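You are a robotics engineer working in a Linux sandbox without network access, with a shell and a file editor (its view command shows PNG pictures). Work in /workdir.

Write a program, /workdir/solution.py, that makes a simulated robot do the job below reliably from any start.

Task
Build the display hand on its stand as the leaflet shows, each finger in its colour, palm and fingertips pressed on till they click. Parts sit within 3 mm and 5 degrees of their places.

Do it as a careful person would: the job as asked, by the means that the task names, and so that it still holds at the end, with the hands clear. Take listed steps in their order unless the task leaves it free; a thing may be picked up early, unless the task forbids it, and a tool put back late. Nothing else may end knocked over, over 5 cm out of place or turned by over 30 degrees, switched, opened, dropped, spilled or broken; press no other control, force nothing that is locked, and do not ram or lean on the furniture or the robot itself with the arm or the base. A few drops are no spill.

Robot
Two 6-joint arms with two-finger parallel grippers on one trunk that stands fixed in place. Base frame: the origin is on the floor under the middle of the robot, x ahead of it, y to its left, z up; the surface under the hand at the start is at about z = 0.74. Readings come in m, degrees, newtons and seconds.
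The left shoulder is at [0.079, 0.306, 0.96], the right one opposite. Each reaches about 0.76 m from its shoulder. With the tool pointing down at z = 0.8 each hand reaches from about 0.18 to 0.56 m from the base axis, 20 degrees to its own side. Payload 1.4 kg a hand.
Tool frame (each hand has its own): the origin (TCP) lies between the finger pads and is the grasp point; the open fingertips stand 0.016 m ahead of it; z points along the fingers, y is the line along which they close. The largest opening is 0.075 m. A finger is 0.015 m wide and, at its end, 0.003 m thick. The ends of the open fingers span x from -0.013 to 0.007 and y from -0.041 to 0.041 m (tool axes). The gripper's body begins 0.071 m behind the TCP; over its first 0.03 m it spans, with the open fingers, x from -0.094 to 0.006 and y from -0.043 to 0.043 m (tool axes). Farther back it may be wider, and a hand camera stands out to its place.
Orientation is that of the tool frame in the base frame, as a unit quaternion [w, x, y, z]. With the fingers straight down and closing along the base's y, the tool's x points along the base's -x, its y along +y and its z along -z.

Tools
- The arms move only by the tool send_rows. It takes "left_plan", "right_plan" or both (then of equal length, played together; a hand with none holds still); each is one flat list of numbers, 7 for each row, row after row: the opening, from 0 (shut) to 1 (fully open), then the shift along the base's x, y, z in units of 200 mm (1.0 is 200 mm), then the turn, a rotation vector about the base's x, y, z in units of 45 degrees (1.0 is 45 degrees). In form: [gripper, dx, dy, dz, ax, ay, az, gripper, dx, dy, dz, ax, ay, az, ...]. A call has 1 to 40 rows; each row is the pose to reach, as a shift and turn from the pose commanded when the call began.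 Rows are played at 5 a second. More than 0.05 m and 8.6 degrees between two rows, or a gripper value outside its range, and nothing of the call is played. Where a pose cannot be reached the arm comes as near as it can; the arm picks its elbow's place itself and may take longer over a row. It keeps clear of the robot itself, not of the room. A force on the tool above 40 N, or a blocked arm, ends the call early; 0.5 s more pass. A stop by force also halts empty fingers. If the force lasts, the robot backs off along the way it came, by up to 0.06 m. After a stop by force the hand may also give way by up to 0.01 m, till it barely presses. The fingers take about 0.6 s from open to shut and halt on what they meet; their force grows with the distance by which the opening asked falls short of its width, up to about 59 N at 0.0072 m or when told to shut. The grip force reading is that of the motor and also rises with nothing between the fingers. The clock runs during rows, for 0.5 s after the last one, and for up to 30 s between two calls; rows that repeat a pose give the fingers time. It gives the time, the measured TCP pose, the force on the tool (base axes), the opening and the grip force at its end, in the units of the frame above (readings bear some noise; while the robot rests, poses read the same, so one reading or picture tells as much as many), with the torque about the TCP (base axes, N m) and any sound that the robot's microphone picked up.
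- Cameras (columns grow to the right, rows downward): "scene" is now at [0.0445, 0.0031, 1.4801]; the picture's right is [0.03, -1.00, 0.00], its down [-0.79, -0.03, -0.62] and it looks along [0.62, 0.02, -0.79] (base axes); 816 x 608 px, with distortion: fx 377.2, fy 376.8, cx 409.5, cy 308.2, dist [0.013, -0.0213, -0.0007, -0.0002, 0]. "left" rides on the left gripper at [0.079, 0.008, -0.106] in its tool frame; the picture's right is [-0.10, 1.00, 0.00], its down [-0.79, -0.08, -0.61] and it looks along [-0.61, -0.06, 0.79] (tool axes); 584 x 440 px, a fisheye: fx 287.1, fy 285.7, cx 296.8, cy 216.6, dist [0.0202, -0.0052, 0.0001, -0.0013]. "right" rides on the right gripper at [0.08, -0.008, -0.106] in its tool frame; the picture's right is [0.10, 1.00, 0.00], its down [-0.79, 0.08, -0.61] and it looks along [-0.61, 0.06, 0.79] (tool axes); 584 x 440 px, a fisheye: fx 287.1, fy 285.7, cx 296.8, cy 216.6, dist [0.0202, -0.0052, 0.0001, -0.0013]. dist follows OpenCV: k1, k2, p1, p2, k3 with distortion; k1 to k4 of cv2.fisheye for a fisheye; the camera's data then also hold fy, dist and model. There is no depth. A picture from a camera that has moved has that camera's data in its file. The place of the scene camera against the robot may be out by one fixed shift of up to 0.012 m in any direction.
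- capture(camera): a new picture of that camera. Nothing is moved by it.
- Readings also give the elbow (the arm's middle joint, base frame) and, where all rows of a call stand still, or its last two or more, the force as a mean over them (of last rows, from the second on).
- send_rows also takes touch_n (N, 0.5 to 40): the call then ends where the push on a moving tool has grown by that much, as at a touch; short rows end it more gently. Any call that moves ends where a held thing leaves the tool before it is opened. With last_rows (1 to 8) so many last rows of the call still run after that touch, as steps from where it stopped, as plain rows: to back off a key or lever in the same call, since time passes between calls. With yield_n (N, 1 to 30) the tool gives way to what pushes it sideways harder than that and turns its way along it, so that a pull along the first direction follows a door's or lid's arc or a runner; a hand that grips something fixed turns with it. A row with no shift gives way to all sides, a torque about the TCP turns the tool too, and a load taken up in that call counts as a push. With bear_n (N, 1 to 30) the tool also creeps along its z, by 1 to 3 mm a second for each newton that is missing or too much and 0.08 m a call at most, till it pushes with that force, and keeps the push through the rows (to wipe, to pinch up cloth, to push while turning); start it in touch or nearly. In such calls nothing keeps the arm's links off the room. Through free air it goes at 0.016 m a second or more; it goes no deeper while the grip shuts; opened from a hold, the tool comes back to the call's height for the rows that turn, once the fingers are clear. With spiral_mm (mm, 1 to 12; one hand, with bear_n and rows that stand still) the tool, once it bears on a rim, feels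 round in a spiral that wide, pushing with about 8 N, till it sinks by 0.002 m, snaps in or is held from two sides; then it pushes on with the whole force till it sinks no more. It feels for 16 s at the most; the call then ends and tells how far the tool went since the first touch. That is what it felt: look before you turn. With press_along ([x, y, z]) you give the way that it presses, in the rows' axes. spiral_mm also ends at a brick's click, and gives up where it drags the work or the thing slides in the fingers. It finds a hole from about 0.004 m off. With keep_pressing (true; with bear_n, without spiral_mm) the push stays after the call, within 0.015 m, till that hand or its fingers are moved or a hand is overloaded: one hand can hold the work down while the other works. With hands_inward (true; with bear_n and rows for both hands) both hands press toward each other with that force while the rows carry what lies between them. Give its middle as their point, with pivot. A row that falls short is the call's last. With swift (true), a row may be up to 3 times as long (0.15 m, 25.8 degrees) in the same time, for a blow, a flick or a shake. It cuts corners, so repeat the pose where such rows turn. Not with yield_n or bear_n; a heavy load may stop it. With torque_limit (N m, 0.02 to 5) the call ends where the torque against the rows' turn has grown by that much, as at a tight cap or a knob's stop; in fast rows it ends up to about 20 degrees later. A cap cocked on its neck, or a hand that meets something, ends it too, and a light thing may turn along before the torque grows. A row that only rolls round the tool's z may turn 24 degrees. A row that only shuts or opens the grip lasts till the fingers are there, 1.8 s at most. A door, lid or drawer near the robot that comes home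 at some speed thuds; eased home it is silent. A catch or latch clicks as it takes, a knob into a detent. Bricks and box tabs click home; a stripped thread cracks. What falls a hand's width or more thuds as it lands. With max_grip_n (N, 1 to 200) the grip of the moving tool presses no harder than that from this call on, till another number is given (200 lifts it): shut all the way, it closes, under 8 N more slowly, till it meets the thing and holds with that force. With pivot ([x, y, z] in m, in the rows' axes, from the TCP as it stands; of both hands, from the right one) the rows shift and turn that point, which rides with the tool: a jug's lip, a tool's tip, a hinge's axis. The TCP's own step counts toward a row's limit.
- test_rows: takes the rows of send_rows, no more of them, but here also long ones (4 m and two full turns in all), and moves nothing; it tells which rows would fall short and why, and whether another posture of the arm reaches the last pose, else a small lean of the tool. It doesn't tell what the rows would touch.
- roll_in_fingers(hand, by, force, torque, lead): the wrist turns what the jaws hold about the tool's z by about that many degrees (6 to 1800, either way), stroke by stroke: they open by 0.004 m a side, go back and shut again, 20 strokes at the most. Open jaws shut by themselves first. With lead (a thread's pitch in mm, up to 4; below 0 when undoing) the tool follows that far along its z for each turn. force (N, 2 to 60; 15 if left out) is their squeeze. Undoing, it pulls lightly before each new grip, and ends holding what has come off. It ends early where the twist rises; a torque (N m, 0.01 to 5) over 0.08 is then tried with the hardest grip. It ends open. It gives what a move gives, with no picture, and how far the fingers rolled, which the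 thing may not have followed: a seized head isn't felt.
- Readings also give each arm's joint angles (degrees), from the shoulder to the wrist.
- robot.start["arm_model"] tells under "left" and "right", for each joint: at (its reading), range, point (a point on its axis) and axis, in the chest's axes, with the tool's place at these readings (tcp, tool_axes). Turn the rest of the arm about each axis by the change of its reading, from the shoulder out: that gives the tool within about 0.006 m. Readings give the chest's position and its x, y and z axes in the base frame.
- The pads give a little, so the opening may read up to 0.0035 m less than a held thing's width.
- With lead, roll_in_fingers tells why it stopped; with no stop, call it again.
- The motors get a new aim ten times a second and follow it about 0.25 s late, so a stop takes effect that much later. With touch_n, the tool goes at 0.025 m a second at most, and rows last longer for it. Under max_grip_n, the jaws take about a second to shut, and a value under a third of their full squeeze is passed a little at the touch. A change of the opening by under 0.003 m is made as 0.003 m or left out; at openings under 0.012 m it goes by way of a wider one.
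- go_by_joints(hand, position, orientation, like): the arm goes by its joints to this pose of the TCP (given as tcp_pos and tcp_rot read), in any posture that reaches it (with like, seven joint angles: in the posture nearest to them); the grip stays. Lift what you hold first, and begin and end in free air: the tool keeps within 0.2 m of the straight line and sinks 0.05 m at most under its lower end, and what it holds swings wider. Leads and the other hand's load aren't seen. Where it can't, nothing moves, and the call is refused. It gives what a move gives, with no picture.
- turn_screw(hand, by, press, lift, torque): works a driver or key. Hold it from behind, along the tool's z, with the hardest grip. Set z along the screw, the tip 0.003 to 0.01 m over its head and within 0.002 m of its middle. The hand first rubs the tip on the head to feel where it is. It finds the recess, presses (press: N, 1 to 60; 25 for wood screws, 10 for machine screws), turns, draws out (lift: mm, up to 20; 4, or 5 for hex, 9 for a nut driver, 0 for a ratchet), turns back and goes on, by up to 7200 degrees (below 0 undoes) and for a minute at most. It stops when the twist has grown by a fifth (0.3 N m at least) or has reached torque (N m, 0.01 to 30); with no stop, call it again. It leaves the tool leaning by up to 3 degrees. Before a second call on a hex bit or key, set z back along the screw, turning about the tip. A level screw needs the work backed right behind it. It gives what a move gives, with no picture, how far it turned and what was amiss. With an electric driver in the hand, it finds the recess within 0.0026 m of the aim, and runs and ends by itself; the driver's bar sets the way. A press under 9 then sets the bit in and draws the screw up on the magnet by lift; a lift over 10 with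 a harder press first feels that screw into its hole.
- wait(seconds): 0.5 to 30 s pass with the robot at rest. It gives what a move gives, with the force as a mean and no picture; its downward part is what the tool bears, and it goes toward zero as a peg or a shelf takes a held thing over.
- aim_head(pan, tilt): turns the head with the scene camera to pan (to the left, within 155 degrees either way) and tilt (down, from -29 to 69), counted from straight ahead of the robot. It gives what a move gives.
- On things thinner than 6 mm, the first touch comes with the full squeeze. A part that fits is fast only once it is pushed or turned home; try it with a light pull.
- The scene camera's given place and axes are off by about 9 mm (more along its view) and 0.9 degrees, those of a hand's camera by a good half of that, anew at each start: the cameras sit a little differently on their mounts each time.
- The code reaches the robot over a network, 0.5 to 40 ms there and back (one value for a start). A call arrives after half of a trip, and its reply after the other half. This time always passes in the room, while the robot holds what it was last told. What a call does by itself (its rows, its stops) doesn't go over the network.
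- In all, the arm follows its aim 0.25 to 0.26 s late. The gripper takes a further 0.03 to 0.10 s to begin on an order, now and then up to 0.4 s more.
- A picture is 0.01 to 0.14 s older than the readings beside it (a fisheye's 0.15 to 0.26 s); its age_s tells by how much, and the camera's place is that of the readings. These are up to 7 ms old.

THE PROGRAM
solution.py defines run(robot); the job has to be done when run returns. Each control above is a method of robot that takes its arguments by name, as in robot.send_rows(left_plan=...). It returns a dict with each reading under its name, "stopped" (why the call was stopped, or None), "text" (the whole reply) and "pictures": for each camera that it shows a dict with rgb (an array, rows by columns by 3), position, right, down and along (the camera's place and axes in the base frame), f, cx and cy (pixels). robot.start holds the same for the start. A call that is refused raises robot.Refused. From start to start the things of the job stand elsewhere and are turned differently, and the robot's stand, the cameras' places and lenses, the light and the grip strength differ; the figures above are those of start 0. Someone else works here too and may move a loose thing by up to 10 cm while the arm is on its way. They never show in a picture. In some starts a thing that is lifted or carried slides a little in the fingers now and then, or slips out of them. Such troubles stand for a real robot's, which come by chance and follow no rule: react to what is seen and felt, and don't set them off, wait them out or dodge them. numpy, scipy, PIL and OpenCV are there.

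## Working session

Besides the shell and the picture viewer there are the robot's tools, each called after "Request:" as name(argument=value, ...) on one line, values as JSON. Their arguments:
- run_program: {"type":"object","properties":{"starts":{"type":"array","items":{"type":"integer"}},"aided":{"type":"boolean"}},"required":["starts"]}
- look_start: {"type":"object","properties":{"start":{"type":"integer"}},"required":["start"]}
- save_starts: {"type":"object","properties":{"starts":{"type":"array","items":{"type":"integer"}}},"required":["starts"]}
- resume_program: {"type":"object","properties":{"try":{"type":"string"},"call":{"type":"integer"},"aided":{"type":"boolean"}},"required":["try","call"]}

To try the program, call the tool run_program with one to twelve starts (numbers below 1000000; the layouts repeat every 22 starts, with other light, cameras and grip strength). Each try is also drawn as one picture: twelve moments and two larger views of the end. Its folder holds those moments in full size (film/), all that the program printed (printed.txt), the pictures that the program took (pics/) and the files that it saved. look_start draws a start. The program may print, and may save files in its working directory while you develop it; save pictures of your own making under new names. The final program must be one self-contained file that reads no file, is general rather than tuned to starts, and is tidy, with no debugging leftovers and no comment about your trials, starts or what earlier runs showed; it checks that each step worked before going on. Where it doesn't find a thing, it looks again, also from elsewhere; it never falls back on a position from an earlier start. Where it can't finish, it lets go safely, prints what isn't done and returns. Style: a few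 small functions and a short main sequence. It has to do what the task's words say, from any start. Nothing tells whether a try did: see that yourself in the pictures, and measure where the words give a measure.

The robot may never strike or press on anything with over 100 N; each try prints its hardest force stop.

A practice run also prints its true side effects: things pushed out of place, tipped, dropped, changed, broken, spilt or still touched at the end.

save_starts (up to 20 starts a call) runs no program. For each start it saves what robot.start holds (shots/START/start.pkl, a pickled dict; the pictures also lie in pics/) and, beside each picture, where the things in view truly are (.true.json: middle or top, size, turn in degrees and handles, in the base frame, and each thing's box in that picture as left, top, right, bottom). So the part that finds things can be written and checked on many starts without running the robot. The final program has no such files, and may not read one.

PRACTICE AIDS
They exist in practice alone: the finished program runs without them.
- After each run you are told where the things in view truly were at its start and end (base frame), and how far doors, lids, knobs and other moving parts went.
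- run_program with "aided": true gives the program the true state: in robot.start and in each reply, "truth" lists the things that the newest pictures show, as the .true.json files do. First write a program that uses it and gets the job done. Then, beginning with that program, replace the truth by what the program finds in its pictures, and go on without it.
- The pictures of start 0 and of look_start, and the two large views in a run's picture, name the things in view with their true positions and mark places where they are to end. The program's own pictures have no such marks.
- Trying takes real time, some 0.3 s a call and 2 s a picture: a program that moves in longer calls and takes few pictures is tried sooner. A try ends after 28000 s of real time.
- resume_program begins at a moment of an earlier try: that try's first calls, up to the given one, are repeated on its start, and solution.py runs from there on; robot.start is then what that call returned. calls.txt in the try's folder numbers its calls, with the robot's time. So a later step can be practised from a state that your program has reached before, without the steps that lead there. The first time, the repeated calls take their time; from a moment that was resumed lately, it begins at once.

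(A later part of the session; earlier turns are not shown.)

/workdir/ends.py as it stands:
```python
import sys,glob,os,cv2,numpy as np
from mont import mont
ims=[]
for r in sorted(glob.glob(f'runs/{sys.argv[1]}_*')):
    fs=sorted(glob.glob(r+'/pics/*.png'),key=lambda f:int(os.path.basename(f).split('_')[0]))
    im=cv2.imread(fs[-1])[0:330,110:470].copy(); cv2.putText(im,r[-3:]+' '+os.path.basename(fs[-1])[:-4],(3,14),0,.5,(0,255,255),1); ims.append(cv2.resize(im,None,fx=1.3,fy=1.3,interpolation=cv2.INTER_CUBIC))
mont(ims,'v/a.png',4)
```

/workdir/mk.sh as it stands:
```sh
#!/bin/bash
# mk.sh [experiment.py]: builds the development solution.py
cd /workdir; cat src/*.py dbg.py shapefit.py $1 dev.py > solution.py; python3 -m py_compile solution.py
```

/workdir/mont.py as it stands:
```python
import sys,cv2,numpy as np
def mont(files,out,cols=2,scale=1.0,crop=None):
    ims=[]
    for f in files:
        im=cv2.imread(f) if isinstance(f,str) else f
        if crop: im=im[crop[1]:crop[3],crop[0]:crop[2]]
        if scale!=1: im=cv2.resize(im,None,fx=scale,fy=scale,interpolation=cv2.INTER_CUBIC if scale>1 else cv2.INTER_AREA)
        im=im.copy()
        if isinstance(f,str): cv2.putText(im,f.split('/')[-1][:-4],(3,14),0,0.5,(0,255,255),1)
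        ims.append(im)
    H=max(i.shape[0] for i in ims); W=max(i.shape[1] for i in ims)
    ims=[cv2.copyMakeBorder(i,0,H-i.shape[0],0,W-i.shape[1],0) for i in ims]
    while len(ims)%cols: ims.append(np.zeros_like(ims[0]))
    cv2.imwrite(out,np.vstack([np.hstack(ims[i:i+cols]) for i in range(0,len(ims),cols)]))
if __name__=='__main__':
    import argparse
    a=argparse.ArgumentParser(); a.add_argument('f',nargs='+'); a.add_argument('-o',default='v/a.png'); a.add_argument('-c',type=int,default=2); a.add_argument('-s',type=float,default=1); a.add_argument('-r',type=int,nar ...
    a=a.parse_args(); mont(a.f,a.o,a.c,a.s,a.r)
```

View /workdir/v/a.png

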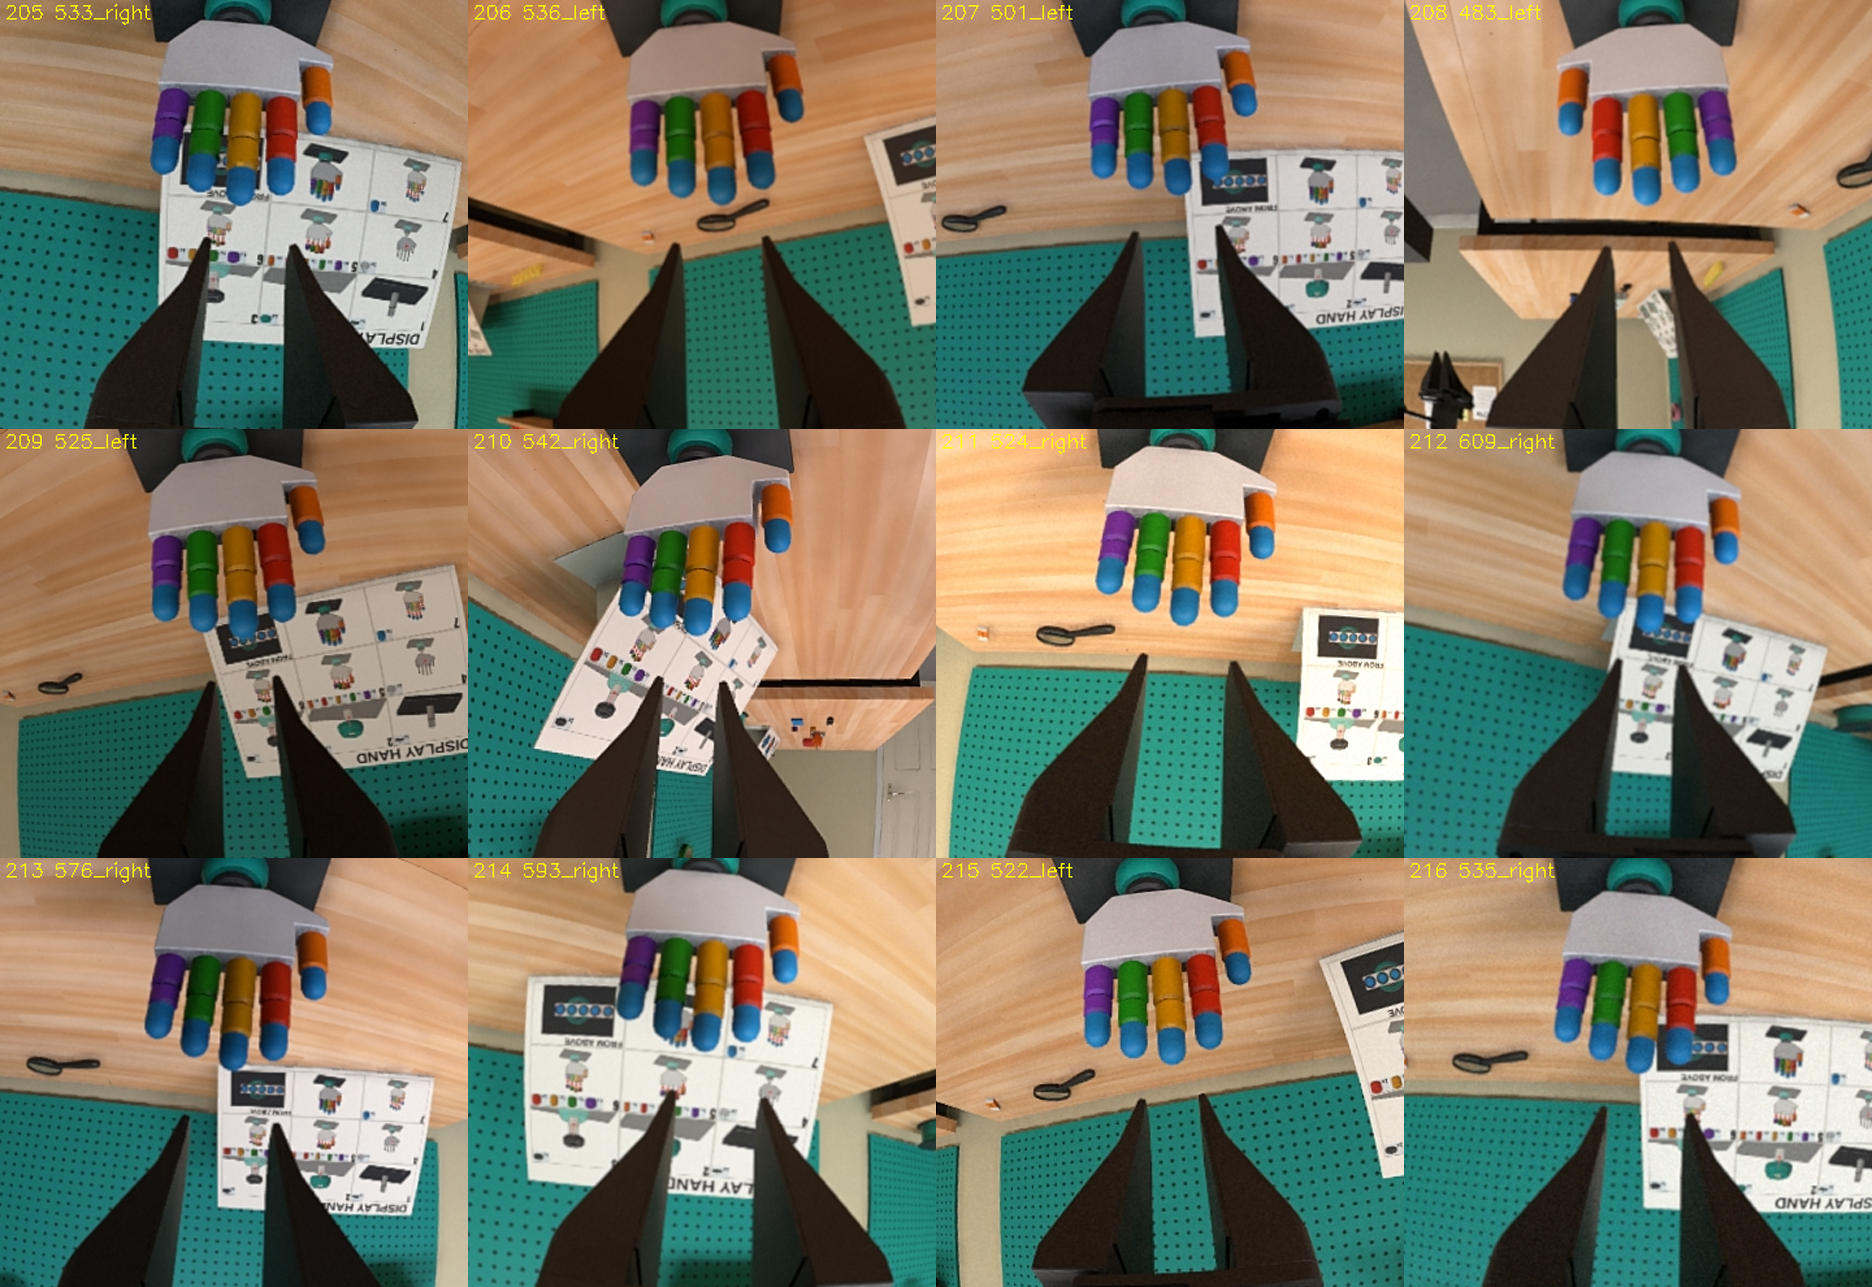

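Request:
run_program(starts=[217,218,219,220,221,222,223,224,225,226], aided=false)

```text
start 217: the program ran to its end; ended at 1004 s after 525 calls; force stops 0; side effects: none; picture: runs/056_start217/film.png
truly, at the start (base frame, m): hand stand middle [0.496, 0.037, 0.777], turned -90.0 degrees; cuff middle [0.351, -0.005, 0.752], turned -38.0 degrees; wrist ring middle [0.386, -0.289, 0.747], turned -121.0 degrees; long finger segment middle [0.591, -0.003, 0.757], turned -61.0 degrees; long finger segment middle [0.371, -0.118, 0.755], turned -37.0 degrees; short finger segment middle [0.606, 0.153, 0.749], turned 46.0 degrees; long finger segment middle [0.318, -0.389, 0.758], turned 37.0 degrees; short finger segment middle [0.426, 0.164, 0.751], turned -174.0 degrees; long finger segment middle [0.461, 0.282, 0.756], turned 34.0 degrees; short finger segment middle [0.493, -0.154, 0.749], turned 90.0 degrees; long finger segment middle [0.516, -0.101, 0.752], turned 176.0 degrees; short finger segment middle [0.352, 0.393, 0.747], turned -130.0 degrees; palm middle [0.671, -0.056, 0.809], turned -100.0 degrees; fingertip middle [0.478, 0.362, 0.749], turned -121.0 degrees; fingertip middle [0.513, 0.15, 0.749], turned -176.0 degrees; fingertip middle [0.644, 0.299, 0.749], turned 106.0 degrees
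truly, at the end (base frame, m): hand stand middle [0.496, 0.037, 0.777], turned -90.0 degrees; cuff middle [0.496, 0.037, 0.766], turned -125.0 degrees; wrist ring middle [0.497, 0.036, 0.785], turned -77.0 degrees; long finger segment middle [0.496, 0.098, 0.846], turned -10.0 degrees; long finger segment middle [0.496, 0.073, 0.878], turned -37.0 degrees; short finger segment middle [0.496, 0.073, 0.903], turned 0.0 degrees; long finger segment middle [0.496, 0.048, 0.881], turned 57.0 degrees; short finger segment middle [0.496, 0.049, 0.91], turned -178.0 degrees; long finger segment middle [0.496, 0.025, 0.879], turned -30.0 degrees; short finger segment middle [0.497, 0.025, 0.904], turned 134.0 degrees; long finger segment middle [0.497, 0.001, 0.875], turned -147.0 degrees; short finger segment middle [0.497, 0.0, 0.895], turned -180.0 degrees; palm middle [0.496, 0.049, 0.862], turned -90.0 degrees; fingertip middle [0.496, 0.098, 0.873], turned 91.0 degrees; fingertip middle [0.496, 0.073, 0.922], turned 75.0 degrees; fingertip middle [0.496, 0.049, 0.931], turned -72.0 degrees

start 218: the program ran to its end; ended at 809 s after 483 calls; force stops 0; side effects: none; picture: runs/056_start218/film.png
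truly, at the start (base frame, m): hand stand middle [0.475, -0.125, 0.777], turned -9.0 degrees; cuff middle [0.604, 0.264, 0.752], turned 100.0 degrees; wrist ring middle [0.297, -0.162, 0.747], turned -23.0 degrees; long finger segment middle [0.438, 0.214, 0.757], turned -38.0 degrees; long finger segment middle [0.336, -0.324, 0.755], turned 100.0 degrees; short finger segment middle [0.493, 0.342, 0.749], turned -159.0 degrees; long finger segment middle [0.505, -0.016, 0.758], turned -92.0 degrees; short finger segment middle [0.34, -0.087, 0.751], turned 11.0 degrees; long finger segment middle [0.51, 0.238, 0.756], turned -37.0 degrees; short finger segment middle [0.382, -0.487, 0.749], turned 88.0 degrees; long finger segment middle [0.425, -0.266, 0.752], turned -110.0 degrees; short finger segment middle [0.553, 0.098, 0.747], turned -82.0 degrees; palm middle [0.556, -0.284, 0.809], turned -120.0 degrees; fingertip middle [0.626, 0.054, 0.749], turned -3.0 degrees; fingertip middle [0.384, 0.08, 0.749], turned -178.0 degrees; fingertip middle [0.444, 0.014, 0.749], turned 65.0 degrees
truly, at the end (base frame, m): hand stand middle [0.475, -0.125, 0.777], turned -9.0 degrees; cuff middle [0.475, -0.124, 0.766], turned 75.0 degrees; wrist ring middle [0.475, -0.124, 0.785], turned -91.0 degrees; long finger segment middle [0.414, -0.115, 0.846], turned -61.0 degrees; long finger segment middle [0.439, -0.119, 0.878], turned 104.0 degrees; short finger segment middle [0.439, -0.119, 0.903], turned 147.0 degrees; long finger segment middle [0.463, -0.123, 0.881], turned -100.0 degrees; short finger segment middle [0.463, -0.123, 0.91], turned -64.0 degrees; long finger segment middle [0.51, -0.13, 0.875], turned -91.0 degrees; palm middle [0.463, -0.123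, 0.862], turned -9.0 degrees; fingertip middle [0.463, -0.123, 0.931], turned 155.0 degrees; fingertip middle [0.439, -0.119, 0.922], turned 140.0 degrees; fingertip middle [0.511, -0.13, 0.913], turned 169.0 degrees; fingertip middle [0.487, -0.127, 0.925], turned -174.0 degrees; fingertip middle [0.414, -0.115, 0.873], turned 127.0 degrees

start 219: the program ran to its end; ended at 986 s after 545 calls; force stops 0; side effects: none; picture: runs/056_start219/film.png
truly, at the start (base frame, m): hand stand middle [0.531, 0.026, 0.777], turned -171.0 degrees; cuff middle [0.56, 0.149, 0.752], turned 116.0 degrees; wrist ring middle [0.565, -0.15, 0.747], turned 4.0 degrees; long finger segment middle [0.284, 0.331, 0.757], turned 102.0 degrees; long finger segment middle [0.366, 0.108, 0.755], turned -26.0 degrees; short finger segment middle [0.418, 0.22, 0.749], turned -70.0 degrees; long finger segment middle [0.605, -0.285, 0.758], turned -138.0 degrees; short finger segment middle [0.353, 0.442, 0.751], turned -89.0 degrees; long finger segment middle [0.429, -0.195, 0.756], turned -94.0 degrees; short finger segment middle [0.426, -0.302, 0.749], turned 108.0 degrees; long finger segment middle [0.558, -0.064, 0.752], turned -76.0 degrees; short finger segment middle [0.29, 0.103, 0.747], turned 79.0 degrees; palm middle [0.664, -0.163, 0.809], turned -75.0 degrees; fingertip middle [0.541, 0.317, 0.749], turned -26.0 degrees; fingertip middle [0.713, -0.065, 0.749], turned 33.0 degrees; fingertip middle [0.342, 0.324, 0.749], turned -8.0 degrees
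truly, at the end (base frame, m): hand stand middle [0.531, 0.026, 0.777], turned -171.0 degrees; cuff middle [0.531, 0.025, 0.766], turned 114.0 degrees; wrist ring middle [0.531, 0.025, 0.785], turned 27.0 degrees; long finger segment middle [0.47, 0.016, 0.846], turned -9.0 degrees; long finger segment middle [0.495, 0.02, 0.878], turned -15.0 degrees; short finger segment middle [0.495, 0.02, 0.903], turned -74.0 degrees; long finger segment middle [0.519, 0.023, 0.881], turned -109.0 degrees; short finger segment middle [0.519, 0.023, 0.91], turned -155.0 degrees; long finger segment middle [0.542, 0.028, 0.879], turned -57.0 degrees; short finger segment middle [0.542, 0.027, 0.904], turned 133.0 degrees; long finger segment middle [0.566, 0.031, 0.875], turned -63.0 degrees; short finger segment middle [0.566, 0.031, 0.895], turned -175.0 degrees; palm middle [0.519, 0.024, 0.862], turned 9.0 degrees; fingertip middle [0.519, 0.024, 0.931], turned -155.0 degrees; fingertip middle [0.543, 0.028, 0.924], turned 26.0 degrees; fingertip middle [0.47, 0.016, 0.873], turned 145.0 degrees

start 220: the program ran to its end; ended at 857 s after 479 calls; force stops 0; side effects: none; picture: runs/056_start220/film.png
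truly, at the start (base frame, m): hand stand middle [0.476, -0.042, 0.777], turned -95.0 degrees; cuff middle [0.325, 0.005, 0.752], turned -53.0 degrees; wrist ring middle [0.423, -0.303, 0.747], turned 41.0 degrees; long finger segment middle [0.346, -0.074, 0.757], turned 131.0 degrees; long finger segment middle [0.562, -0.266, 0.755], turned -97.0 degrees; short finger segment middle [0.488, -0.18, 0.749], turned 12.0 degrees; long finger segment middle [0.416, -0.158, 0.758], turned -103.0 degrees; short finger segment middle [0.46, 0.37, 0.751], turned -42.0 degrees; long finger segment middle [0.369, 0.114, 0.756], turned -92.0 degrees; short finger segment middle [0.421, -0.418, 0.749], turned 13.0 degrees; long finger segment middle [0.366, -0.266, 0.752], turned -19.0 degrees; short finger segment middle [0.427, 0.234, 0.747], turned -82.0 degrees; palm middle [0.629, -0.149, 0.809], turned -69.0 degrees; fingertip middle [0.36, 0.375, 0.749], turned -177.0 degrees; fingertip middle [0.506, 0.138, 0.749], turned -61.0 degrees; fingertip middle [0.442, 0.131, 0.749], turned 160.0 degrees
truly, at the end (base frame, m): hand stand middle [0.476, -0.042, 0.777], turned -95.0 degrees; cuff middle [0.476, -0.043, 0.766], turned 22.0 degrees; wrist ring middle [0.476, -0.042, 0.785], turned 171.0 degrees; long finger segment middle [0.48, 0.019, 0.846], turned 121.0 degrees; long finger segment middle [0.478, -0.006, 0.878], turned -41.0 degrees; short finger segment middle [0.478, -0.006, 0.903], turned 72.0 degrees; long finger segment middle [0.477, -0.03, 0.881], turned -104.0 degrees; short finger segment middle [0.477, -0.03, 0.91], turned -88.0 degrees; long finger segment middle [0.475, -0.054, 0.879], turned -93.0 degrees; short finger segment middle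 [0.475, -0.054, 0.904], turned 83.0 degrees; long finger segment middle [0.474, -0.078, 0.875], turned 16.0 degrees; short finger segment middle [0.473, -0.078, 0.895], turned -74.0 degrees; palm middle [0.476, -0.029, 0.862], turned -94.0 degrees; fingertip middle [0.475, -0.054, 0.924], turned -79.0 degrees; fingertip middle [0.48, 0.019, 0.874], turned 100.0 degrees; fingertip middle [0.478, -0.006, 0.922], turned 70.0 degrees

start 221: the program ran to its end; ended at 818 s after 499 calls; force stops 0; side effects: none; picture: runs/056_start221/film.png
truly, at the start (base frame, m): hand stand middle [0.488, 0.061, 0.777], turned -105.0 degrees; cuff middle [0.258, 0.207, 0.752], turned 49.0 degrees; wrist ring middle [0.284, -0.314, 0.747], turned -3.0 degrees; long finger segment middle [0.329, 0.384, 0.757], turned 54.0 degrees; long finger segment middle [0.375, -0.109, 0.755], turned 160.0 degrees; short finger segment middle [0.612, 0.034, 0.749], turned 83.0 degrees; long finger segment middle [0.391, 0.046, 0.758], turned -75.0 degrees; short finger segment middle [0.517, 0.346, 0.751], turned -158.0 degrees; long finger segment middle [0.489, 0.475, 0.756], turned -113.0 degrees; short finger segment middle [0.544, -0.333, 0.749], turned -98.0 degrees; long finger segment middle [0.369, 0.185, 0.752], turned 158.0 degrees; short finger segment middle [0.483, 0.209, 0.747], turned 66.0 degrees; palm middle [0.463, -0.131, 0.809], turned -76.0 degrees; fingertip middle [0.265, 0.32, 0.749], turned -75.0 degrees; fingertip middle [0.519, -0.214, 0.749], turned -126.0 degrees; fingertip middle [0.367, 0.342, 0.749], turned 94.0 degrees
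truly, at the end (base frame, m): hand stand middle [0.488, 0.061, 0.777], turned -105.0 degrees; cuff middle [0.488, 0.061, 0.766], turned -121.0 degrees; wrist ring middle [0.488, 0.06, 0.785], turned -17.0 degrees; long finger segment middle [0.504, 0.12, 0.846], turned 29.0 degrees; long finger segment middle [0.497, 0.095, 0.878], turned 129.0 degrees; short finger segment middle [0.497, 0.095, 0.903], turned 91.0 degrees; long finger segment middle [0.491, 0.072, 0.881], turned -109.0 degrees; short finger segment middle [0.491, 0.073, 0.91], turned -172.0 degrees; long finger segment middle [0.484, 0.049, 0.879], turned -143.0 degrees; short finger segment middle [0.485, 0.049, 0.904], turned -24.0 degrees; long finger segment middle [0.479, 0.026, 0.875], turned 163.0 degrees; short finger segment middle [0.479, 0.026, 0.895], turned 3.0 degrees; palm middle [0.491, 0.073, 0.862], turned -105.0 degrees; fingertip middle [0.504, 0.12, 0.873], turned 122.0 degrees; fingertip middle [0.485, 0.049, 0.924], turned -128.0 degrees; fingertip middle [0.497, 0.095, 0.923], turned 122.0 degrees

start 222: the program ran to its end; ended at 753 s after 463 calls; force stops 0; side effects: none; picture: runs/056_start222/film.png
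truly, at the start (base frame, m): hand stand middle [0.28, 0.19, 0.777], turned -88.0 degrees; cuff middle [0.395, 0.394, 0.752], turned -140.0 degrees; wrist ring middle [0.324, -0.311, 0.747], turned -162.0 degrees; long finger segment middle [0.387, 0.221, 0.757], turned -164.0 degrees; long finger segment middle [0.593, -0.085, 0.755], turned 12.0 degrees; short finger segment middle [0.311, 0.003, 0.749], turned 37.0 degrees; long finger segment middle [0.45, -0.032, 0.758], turned 74.0 degrees; short finger segment middle [0.404, 0.112, 0.751], turned -128.0 degrees; long finger segment middle [0.379, 0.036, 0.756], turned -85.0 degrees; short finger segment middle [0.616, -0.271, 0.749], turned -129.0 degrees; long finger segment middle [0.463, 0.072, 0.752], turned 67.0 degrees; short finger segment middle [0.459, 0.126, 0.747], turned -92.0 degrees; palm middle [0.484, -0.202, 0.809], turned -88.0 degrees; fingertip middle [0.506, 0.015, 0.749], turned 143.0 degrees; fingertip middle [0.56, -0.13, 0.749], turned 157.0 degrees; fingertip middle [0.383, 0.502, 0.749], turned 151.0 degrees
truly, at the end (base frame, m): hand stand middle [0.28, 0.19, 0.777], turned -88.0 degrees; cuff middle [0.28, 0.191, 0.766], turned 165.0 degrees; wrist ring middle [0.28, 0.19, 0.785], turned -118.0 degrees; long finger segment middle [0.278, 0.251, 0.846], turned -107.0 degrees; long finger segment middle [0.279, 0.226, 0.878], turned 72.0 degrees; short finger segment middle [0.278, 0.226, 0.903], turned -8.0 degrees; long finger segment middle [0.28, 0.202, 0.881], turned 46.0 degrees; short finger segment middle [0.279, 0.202, 0.91], turned -108.0 degrees; long finger segment middle [0.281, 0.178, 0.879], turned -100.0 degrees; short finger segment middle [0.281, 0.178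, 0.904], turned -40.0 degrees; long finger segment middle [0.282, 0.154, 0.875], turned 87.0 degrees; short finger segment middle [0.281, 0.154, 0.895], turned -154.0 degrees; palm middle [0.279, 0.203, 0.862], turned -88.0 degrees; fingertip middle [0.278, 0.252, 0.873], turned 75.0 degrees; fingertip middle [0.28, 0.179, 0.924], turned -72.0 degrees; fingertip middle [0.279, 0.226, 0.922], turned 92.0 degrees

start 223: the program ran to its end; ended at 883 s after 494 calls; force stops 0; side effects: none; picture: runs/056_start223/film.png
truly, at the start (base frame, m): hand stand middle [0.433, 0.188, 0.777], turned -25.0 degrees; cuff middle [0.264, 0.237, 0.752], turned -35.0 degrees; wrist ring middle [0.342, -0.098, 0.747], turned 42.0 degrees; long finger segment middle [0.34, 0.045, 0.757], turned -154.0 degrees; long finger segment middle [0.25, -0.271, 0.755], turned 179.0 degrees; short finger segment middle [0.391, 0.301, 0.749], turned 57.0 degrees; long finger segment middle [0.44, -0.08, 0.758], turned -81.0 degrees; short finger segment middle [0.303, 0.362, 0.751], turned -162.0 degrees; long finger segment middle [0.559, 0.306, 0.756], turned -63.0 degrees; short finger segment middle [0.395, -0.05, 0.749], turned 78.0 degrees; long finger segment middle [0.389, -0.273, 0.752], turned 51.0 degrees; short finger segment middle [0.535, 0.349, 0.747], turned -161.0 degrees; palm middle [0.478, -0.182, 0.809], turned -123.0 degrees; fingertip middle [0.474, 0.043, 0.749], turned -61.0 degrees; fingertip middle [0.336, -0.211, 0.749], turned 32.0 degrees; fingertip middle [0.238, 0.114, 0.749], turned -122.0 degrees
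truly, at the end (base frame, m): hand stand middle [0.433, 0.188, 0.777], turned -25.0 degrees; cuff middle [0.433, 0.188, 0.766], turned 17.0 degrees; wrist ring middle [0.433, 0.188, 0.785], turned 17.0 degrees; long finger segment middle [0.377, 0.214, 0.846], turned -137.0 degrees; long finger segment middle [0.401, 0.203, 0.878], turned -67.0 degrees; short finger segment middle [0.4, 0.203, 0.903], turned 32.0 degrees; long finger segment middle [0.422, 0.193, 0.881], turned -44.0 degrees; short finger segment middle [0.422, 0.194, 0.91], turned 134.0 degrees; long finger segment middle [0.444, 0.183, 0.879], turned -90.0 degrees; short finger segment middle [0.444, 0.183, 0.904], turned 97.0 degrees; long finger segment middle [0.466, 0.173, 0.875], turned 83.0 degrees; short finger segment middle [0.466, 0.173, 0.895], turned -115.0 degrees; palm middle [0.422, 0.193, 0.862], turned -25.0 degrees; fingertip middle [0.444, 0.183, 0.924], turned 140.0 degrees; fingertip middle [0.378, 0.214, 0.873], turned -158.0 degrees; fingertip middle [0.422, 0.193, 0.932], turned 163.0 degrees

start 224: the program ran to its end; ended at 842 s after 500 calls; force stops 0; side effects: none; picture: runs/056_start224/film.png
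truly, at the start (base frame, m): hand stand middle [0.48, 0.046, 0.777], turned -113.0 degrees; cuff middle [0.313, 0.123, 0.752], turned -56.0 degrees; wrist ring middle [0.75, -0.041, 0.747], turned -101.0 degrees; long finger segment middle [0.638, 0.184, 0.757], turned -162.0 degrees; long finger segment middle [0.601, 0.084, 0.755], turned 84.0 degrees; short finger segment middle [0.453, 0.406, 0.749], turned -59.0 degrees; long finger segment middle [0.289, -0.073, 0.758], turned 179.0 degrees; short finger segment middle [0.527, 0.302, 0.751], turned 110.0 degrees; long finger segment middle [0.542, 0.237, 0.756], turned 114.0 degrees; short finger segment middle [0.401, -0.074, 0.749], turned 129.0 degrees; long finger segment middle [0.436, -0.394, 0.752], turned 35.0 degrees; short finger segment middle [0.555, 0.409, 0.747], turned -151.0 degrees; palm middle [0.589, -0.086, 0.809], turned -89.0 degrees; fingertip middle [0.428, 0.231, 0.749], turned 140.0 degrees; fingertip middle [0.443, -0.073, 0.749], turned -5.0 degrees; fingertip middle [0.334, 0.422, 0.749], turned 168.0 degrees
truly, at the end (base frame, m): hand stand middle [0.419, 0.046, 0.777], turned -112.0 degrees; cuff middle [0.419, 0.046, 0.766], turned -51.0 degrees; wrist ring middle [0.42, 0.045, 0.785], turned -134.0 degrees; long finger segment middle [0.443, 0.102, 0.846], turned 132.0 degrees; long finger segment middle [0.434, 0.079, 0.878], turned 31.0 degrees; short finger segment middle [0.434, 0.079, 0.903], turned -109.0 degrees; long finger segment middle [0.424, 0.057, 0.881], turned 173.0 degrees; short finger segment middle [0.424, 0.056, 0.91], turned 82.0 degrees; long finger segment middle [0.415, 0.034, 0.879], turned 46.0 degrees; short finger segment middle [0.415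, 0.035, 0.904], turned 149.0 degrees; long finger segment middle [0.406, 0.012, 0.875], turned 117.0 degrees; short finger segment middle [0.406, 0.012, 0.895], turned 95.0 degrees; palm middle [0.424, 0.057, 0.862], turned -112.0 degrees; fingertip middle [0.443, 0.103, 0.873], turned 80.0 degrees; fingertip middle [0.406, 0.013, 0.913], turned -97.0 degrees; fingertip middle [0.433, 0.079, 0.922], turned 81.0 degrees

start 225: the program ran to its end; ended at 812 s after 463 calls; force stops 0; side effects: none; picture: runs/056_start225/film.png
truly, at the start (base frame, m): hand stand middle [0.513, 0.081, 0.777], turned 153.0 degrees; cuff middle [0.415, 0.21, 0.752], turned -85.0 degrees; wrist ring middle [0.369, -0.227, 0.747], turned -161.0 degrees; long finger segment middle [0.595, 0.247, 0.757], turned -173.0 degrees; long finger segment middle [0.506, -0.03, 0.755], turned 52.0 degrees; short finger segment middle [0.393, 0.512, 0.749], turned 71.0 degrees; long finger segment middle [0.564, -0.195, 0.758], turned -167.0 degrees; short finger segment middle [0.534, 0.266, 0.751], turned -126.0 degrees; long finger segment middle [0.351, 0.286, 0.756], turned -97.0 degrees; short finger segment middle [0.318, 0.042, 0.749], turned -131.0 degrees; long finger segment middle [0.303, 0.145, 0.752], turned -138.0 degrees; short finger segment middle [0.371, 0.367, 0.747], turned -177.0 degrees; palm middle [0.693, -0.026, 0.809], turned -125.0 degrees; fingertip middle [0.328, 0.202, 0.749], turned 55.0 degrees; fingertip middle [0.424, -0.138, 0.749], turned -22.0 degrees; fingertip middle [0.385, 0.06, 0.749], turned 61.0 degrees
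truly, at the end (base frame, m): hand stand middle [0.513, 0.081, 0.777], turned 153.0 degrees; cuff middle [0.512, 0.081, 0.766], turned -2.0 degrees; wrist ring middle [0.512, 0.081, 0.785], turned -98.0 degrees; long finger segment middle [0.458, 0.109, 0.846], turned 162.0 degrees; long finger segment middle [0.48, 0.097, 0.878], turned 99.0 degrees; short finger segment middle [0.48, 0.098, 0.903], turned 16.0 degrees; long finger segment middle [0.502, 0.086, 0.881], turned -156.0 degrees; short finger segment middle [0.502, 0.086, 0.91], turned -147.0 degrees; long finger segment middle [0.523, 0.075, 0.879], turned 176.0 degrees; short finger segment middle [0.524, 0.075, 0.904], turned -115.0 degrees; long finger segment middle [0.545, 0.065, 0.875], turned -65.0 degrees; short finger segment middle [0.545, 0.064, 0.895], turned -175.0 degrees; palm middle [0.502, 0.087, 0.862], turned -27.0 degrees; fingertip middle [0.481, 0.097, 0.922], turned 154.0 degrees; fingertip middle [0.545, 0.064, 0.913], turned -88.0 degrees; fingertip middle [0.502, 0.086, 0.931], turned 168.0 degrees

start 226: the program ran to its end; ended at 936 s after 552 calls; force stops 3, the hardest at 40 N; side effects: none; picture: runs/056_start226/film.png
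truly, at the start (base frame, m): hand stand middle [0.493, 0.051, 0.777], turned 136.0 degrees; cuff middle [0.448, 0.212, 0.752], turned 66.0 degrees; wrist ring middle [0.336, -0.036, 0.747], turned 174.0 degrees; long finger segment middle [0.3, -0.228, 0.757], turned 94.0 degrees; long finger segment middle [0.351, -0.114, 0.755], turned -161.0 degrees; short finger segment middle [0.399, 0.298, 0.749], turned 156.0 degrees; long finger segment middle [0.527, -0.313, 0.758], turned 173.0 degrees; short finger segment middle [0.384, 0.4, 0.751], turned 86.0 degrees; long finger segment middle [0.556, 0.346, 0.756], turned -24.0 degrees; short finger segment middle [0.613, -0.061, 0.749], turned -94.0 degrees; long finger segment middle [0.479, -0.116, 0.752], turned -136.0 degrees; short finger segment middle [0.278, 0.037, 0.747], turned -178.0 degrees; palm middle [0.555, -0.124, 0.809], turned -82.0 degrees; fingertip middle [0.335, 0.075, 0.749], turned -103.0 degrees; fingertip middle [0.453, -0.203, 0.749], turned -15.0 degrees; fingertip middle [0.342, 0.275, 0.749], turned 38.0 degrees
truly, at the end (base frame, m): hand stand middle [0.493, 0.051, 0.777], turned 136.0 degrees; cuff middle [0.493, 0.051, 0.766], turned 158.0 degrees; wrist ring middle [0.493, 0.051, 0.785], turned -67.0 degrees; long finger segment middle [0.449, 0.094, 0.846], turned 155.0 degrees; long finger segment middle [0.468, 0.076, 0.878], turned -127.0 degrees; short finger segment middle [0.468, 0.076, 0.903], turned 117.0 degrees; long finger segment middle [0.485, 0.06, 0.881], turned -179.0 degrees; short finger segment middle [0.484, 0.059, 0.91], turned -11.0 degrees; long finger segment middle [0.502, 0.043, 0.879], turned -83.0 degrees; short finger segment middle [0.501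, 0.043, 0.904], turned -40.0 degrees; long finger segment middle [0.519, 0.026, 0.875], turned -131.0 degrees; short finger segment middle [0.519, 0.026, 0.895], turned -150.0 degrees; palm middle [0.484, 0.06, 0.862], turned -44.0 degrees; fingertip middle [0.467, 0.076, 0.922], turned 134.0 degrees; fingertip middle [0.519, 0.026, 0.914], turned -91.0 degrees; fingertip middle [0.449, 0.094, 0.873], turned 137.0 degrees
```

```bash
cd /workdir; for r in runs/056_*; do echo "$r: $(cat $r/printed.txt | tr '\n' ' ')"; done; python3 ends.py 056; grep -n -v "send_rows$\|capture$" runs/056_start226/calls.txt; grep -v "send_rows$\|capture$" runs/05[56]_*/calls.txt | head -20; ls runs/056_start226/film; ls runs/056_start226/pics | grep png | sort -n | tail -5
```

```text
runs/056_start217: 
runs/056_start218: 
runs/056_start219: 
runs/056_start220: 
runs/056_start221: 
runs/056_start222: 
runs/056_start223: 
runs/056_start224: 
runs/056_start225: 
runs/056_start226: 
00_0s.png
01_51s.png
02_135s.png
03_204s.png
04_402s.png
05_553s.png
06_614s.png
07_698s.png
08_771s.png
09_809s.png
10_906s.png
11_936s.png
583_scene.png
585_left.png
586_scene.png
593_left.png
596_right.png
```

View /workdir/v/a.png

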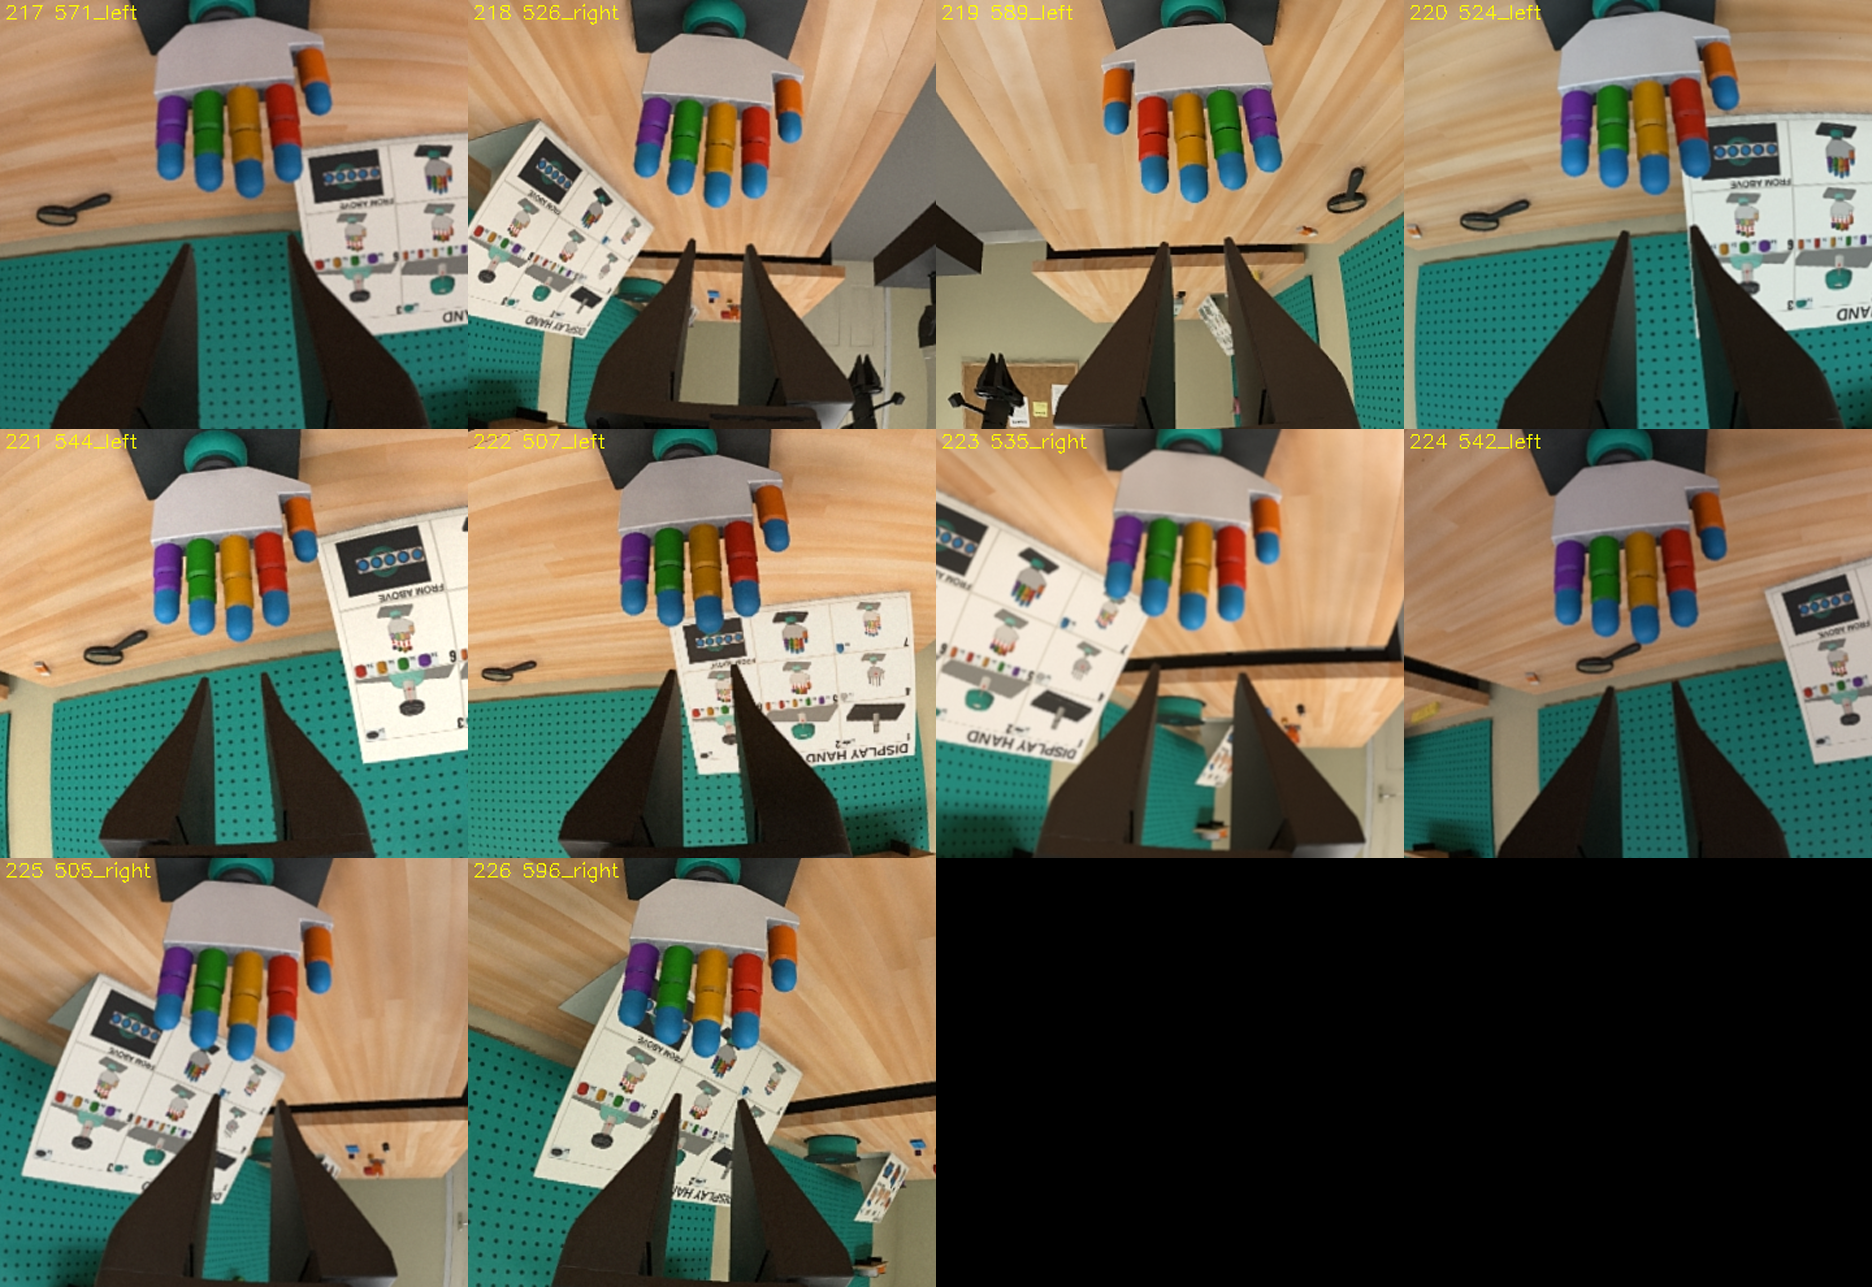

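View /workdir/runs/056_start226/film.png

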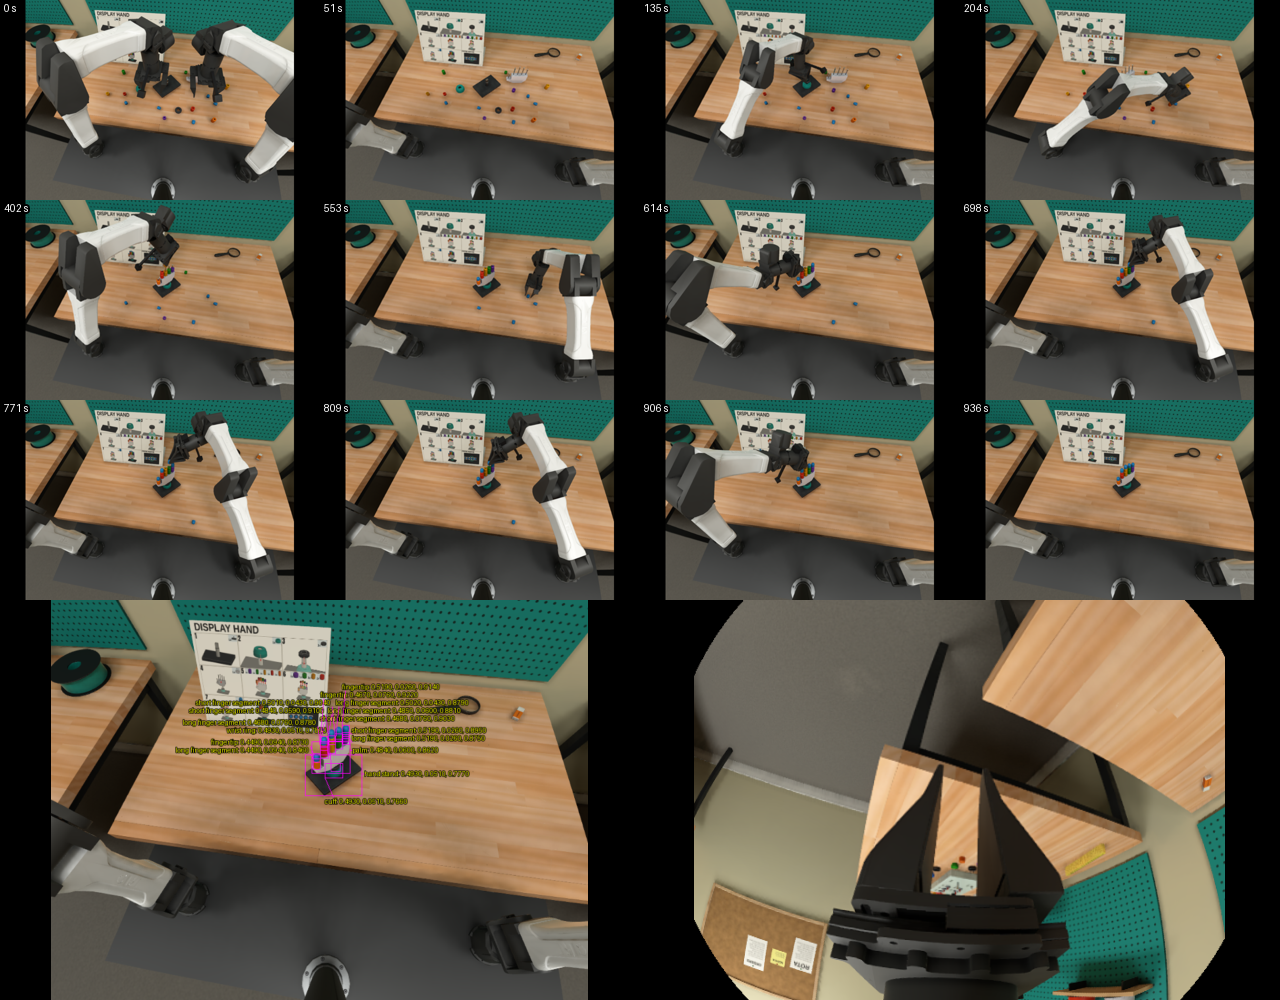

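View /workdir/runs/056_start224/film.png

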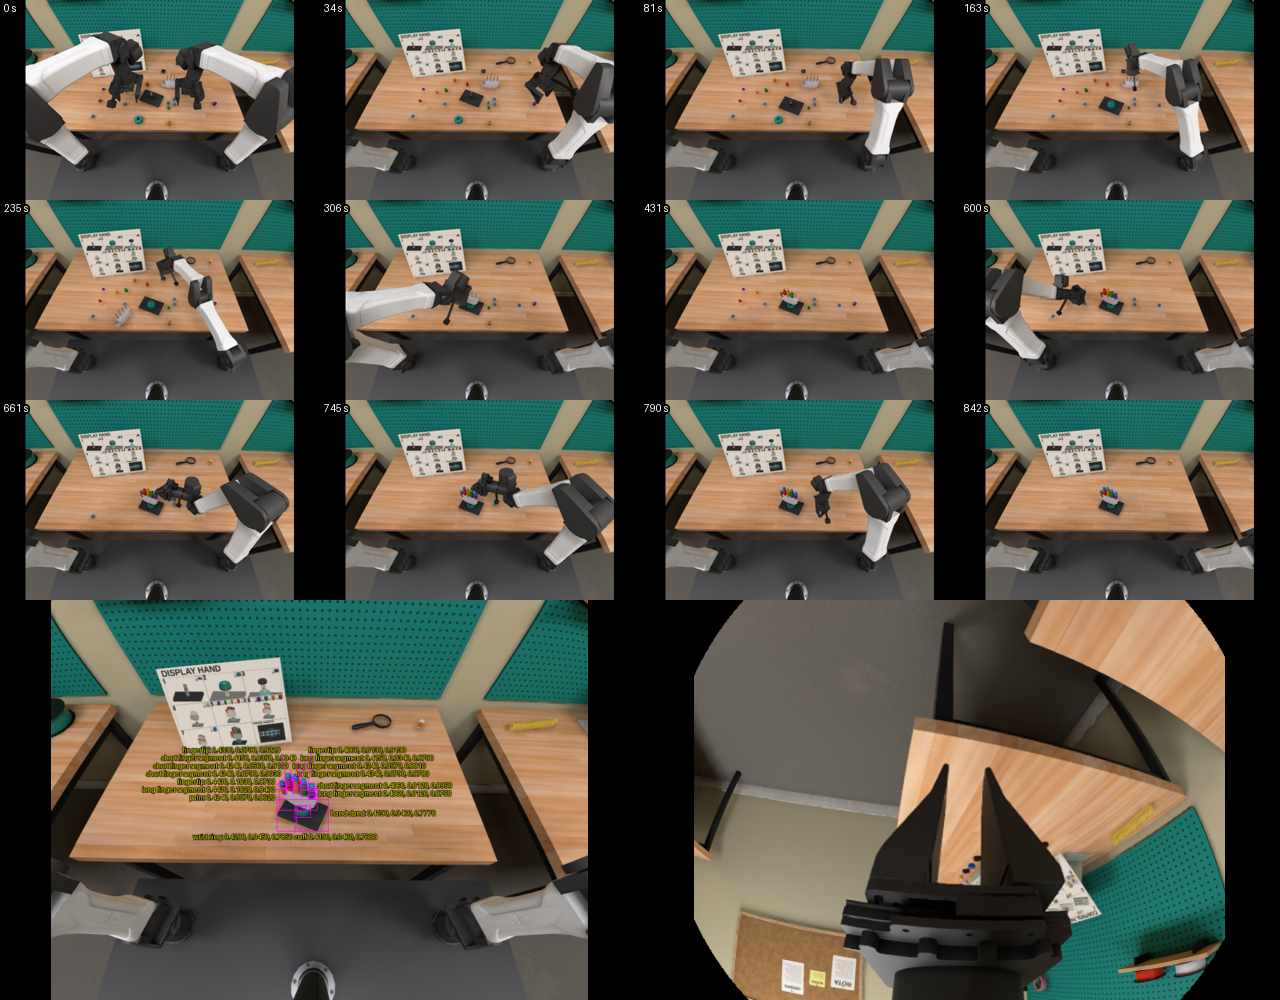

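```bash
cd /workdir && ./mk.sh && for r in 054_start182 053_start204 052_start160; do echo == $r; grep "MOVE fingertip" runs/$r/out.txt; done
```

```text
== 054_start182
MOVE fingertip 4 l60 seat -62 cost 0.7 0.4 h 0 from [0.35 0.27] call 315
MOVE fingertip 3 r80 seat 36 cost 0.4 0.9 h 0 from [ 0.45 -0.21] call 339
MOVE fingertip 2 l70 seat -36 cost 0.6 0.5 h 0 from [0.34 0.07] call 368
MOVE fingertip 1 r60 stop[0.3  0.06]up cost 0.8 3.9 h 0 from [ 0.41 -0.24] call 395
MOVE fingertip 1 l30 seat 12 cost 0.5 0.2 h 0 from [0.3  0.06] call 410
MOVE fingertip 5 l90/270 stop[0.34 0.19]lying cost 0.7 4.2 h 0 from [ 0.28 -0.12] call 434
MOVE fingertip 5 l60 seat -12 cost 0.8 0.4 h 0 from [0.33 0.18] call 450
== 053_start204
MOVE fingertip 4 l70 seat -62 cost 0.6 0.6 h 0 from [0.36 0.27] call 317
MOVE fingertip 5 r80 seat 36 cost 0.4 0.9 h 0 from [ 0.47 -0.21] call 348
MOVE fingertip 1 l70 seat -36 cost 0.6 0.5 h 0 from [0.35 0.07] call 375
MOVE fingertip 2 r60 stop[0.32 0.06]up cost 0.8 4.0 h 0 from [ 0.42 -0.25] call 402
MOVE fingertip 2 l30 seat 12 cost 0.5 0.2 h 0 from [0.32 0.06] call 417
MOVE fingertip 3 l90/270 stop[0.34 0.19]lying cost 0.7 4.2 h 0 from [ 0.29 -0.12] call 440
MOVE fingertip 3 l60 seat -12 cost 0.8 0.4 h 0 from [0.33 0.18] call 453
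== 052_start160
MOVE fingertip 2 l70 seat -62 cost 0.6 0.6 h 0 from [0.33 0.28] call 306
MOVE fingertip 3 r70 seat 36 cost 0.6 0.7 h 0 from [ 0.41 -0.24] call 331
MOVE fingertip 1 l80 seat -36 cost 0.5 0.7 h 0 from [0.3  0.02] call 355
MOVE fingertip 5 r110 stop[0.33 0.17]lying cost 0.6 4.3 h 0 from [ 0.45 -0.2 ] call 389
MOVE fingertip 5 l60 seat 12 cost 0.8 0.4 h 0 from [0.34 0.18] call 405
MOVE fingertip 4 l90/270 stop[0.34 0.19]lying cost 0.7 4.2 h 0 from [ 0.27 -0.12] call 432
MOVE fingertip 4 l60 seat -12 cost 0.8 0.4 h 0 from [0.34 0.18] call 447
```

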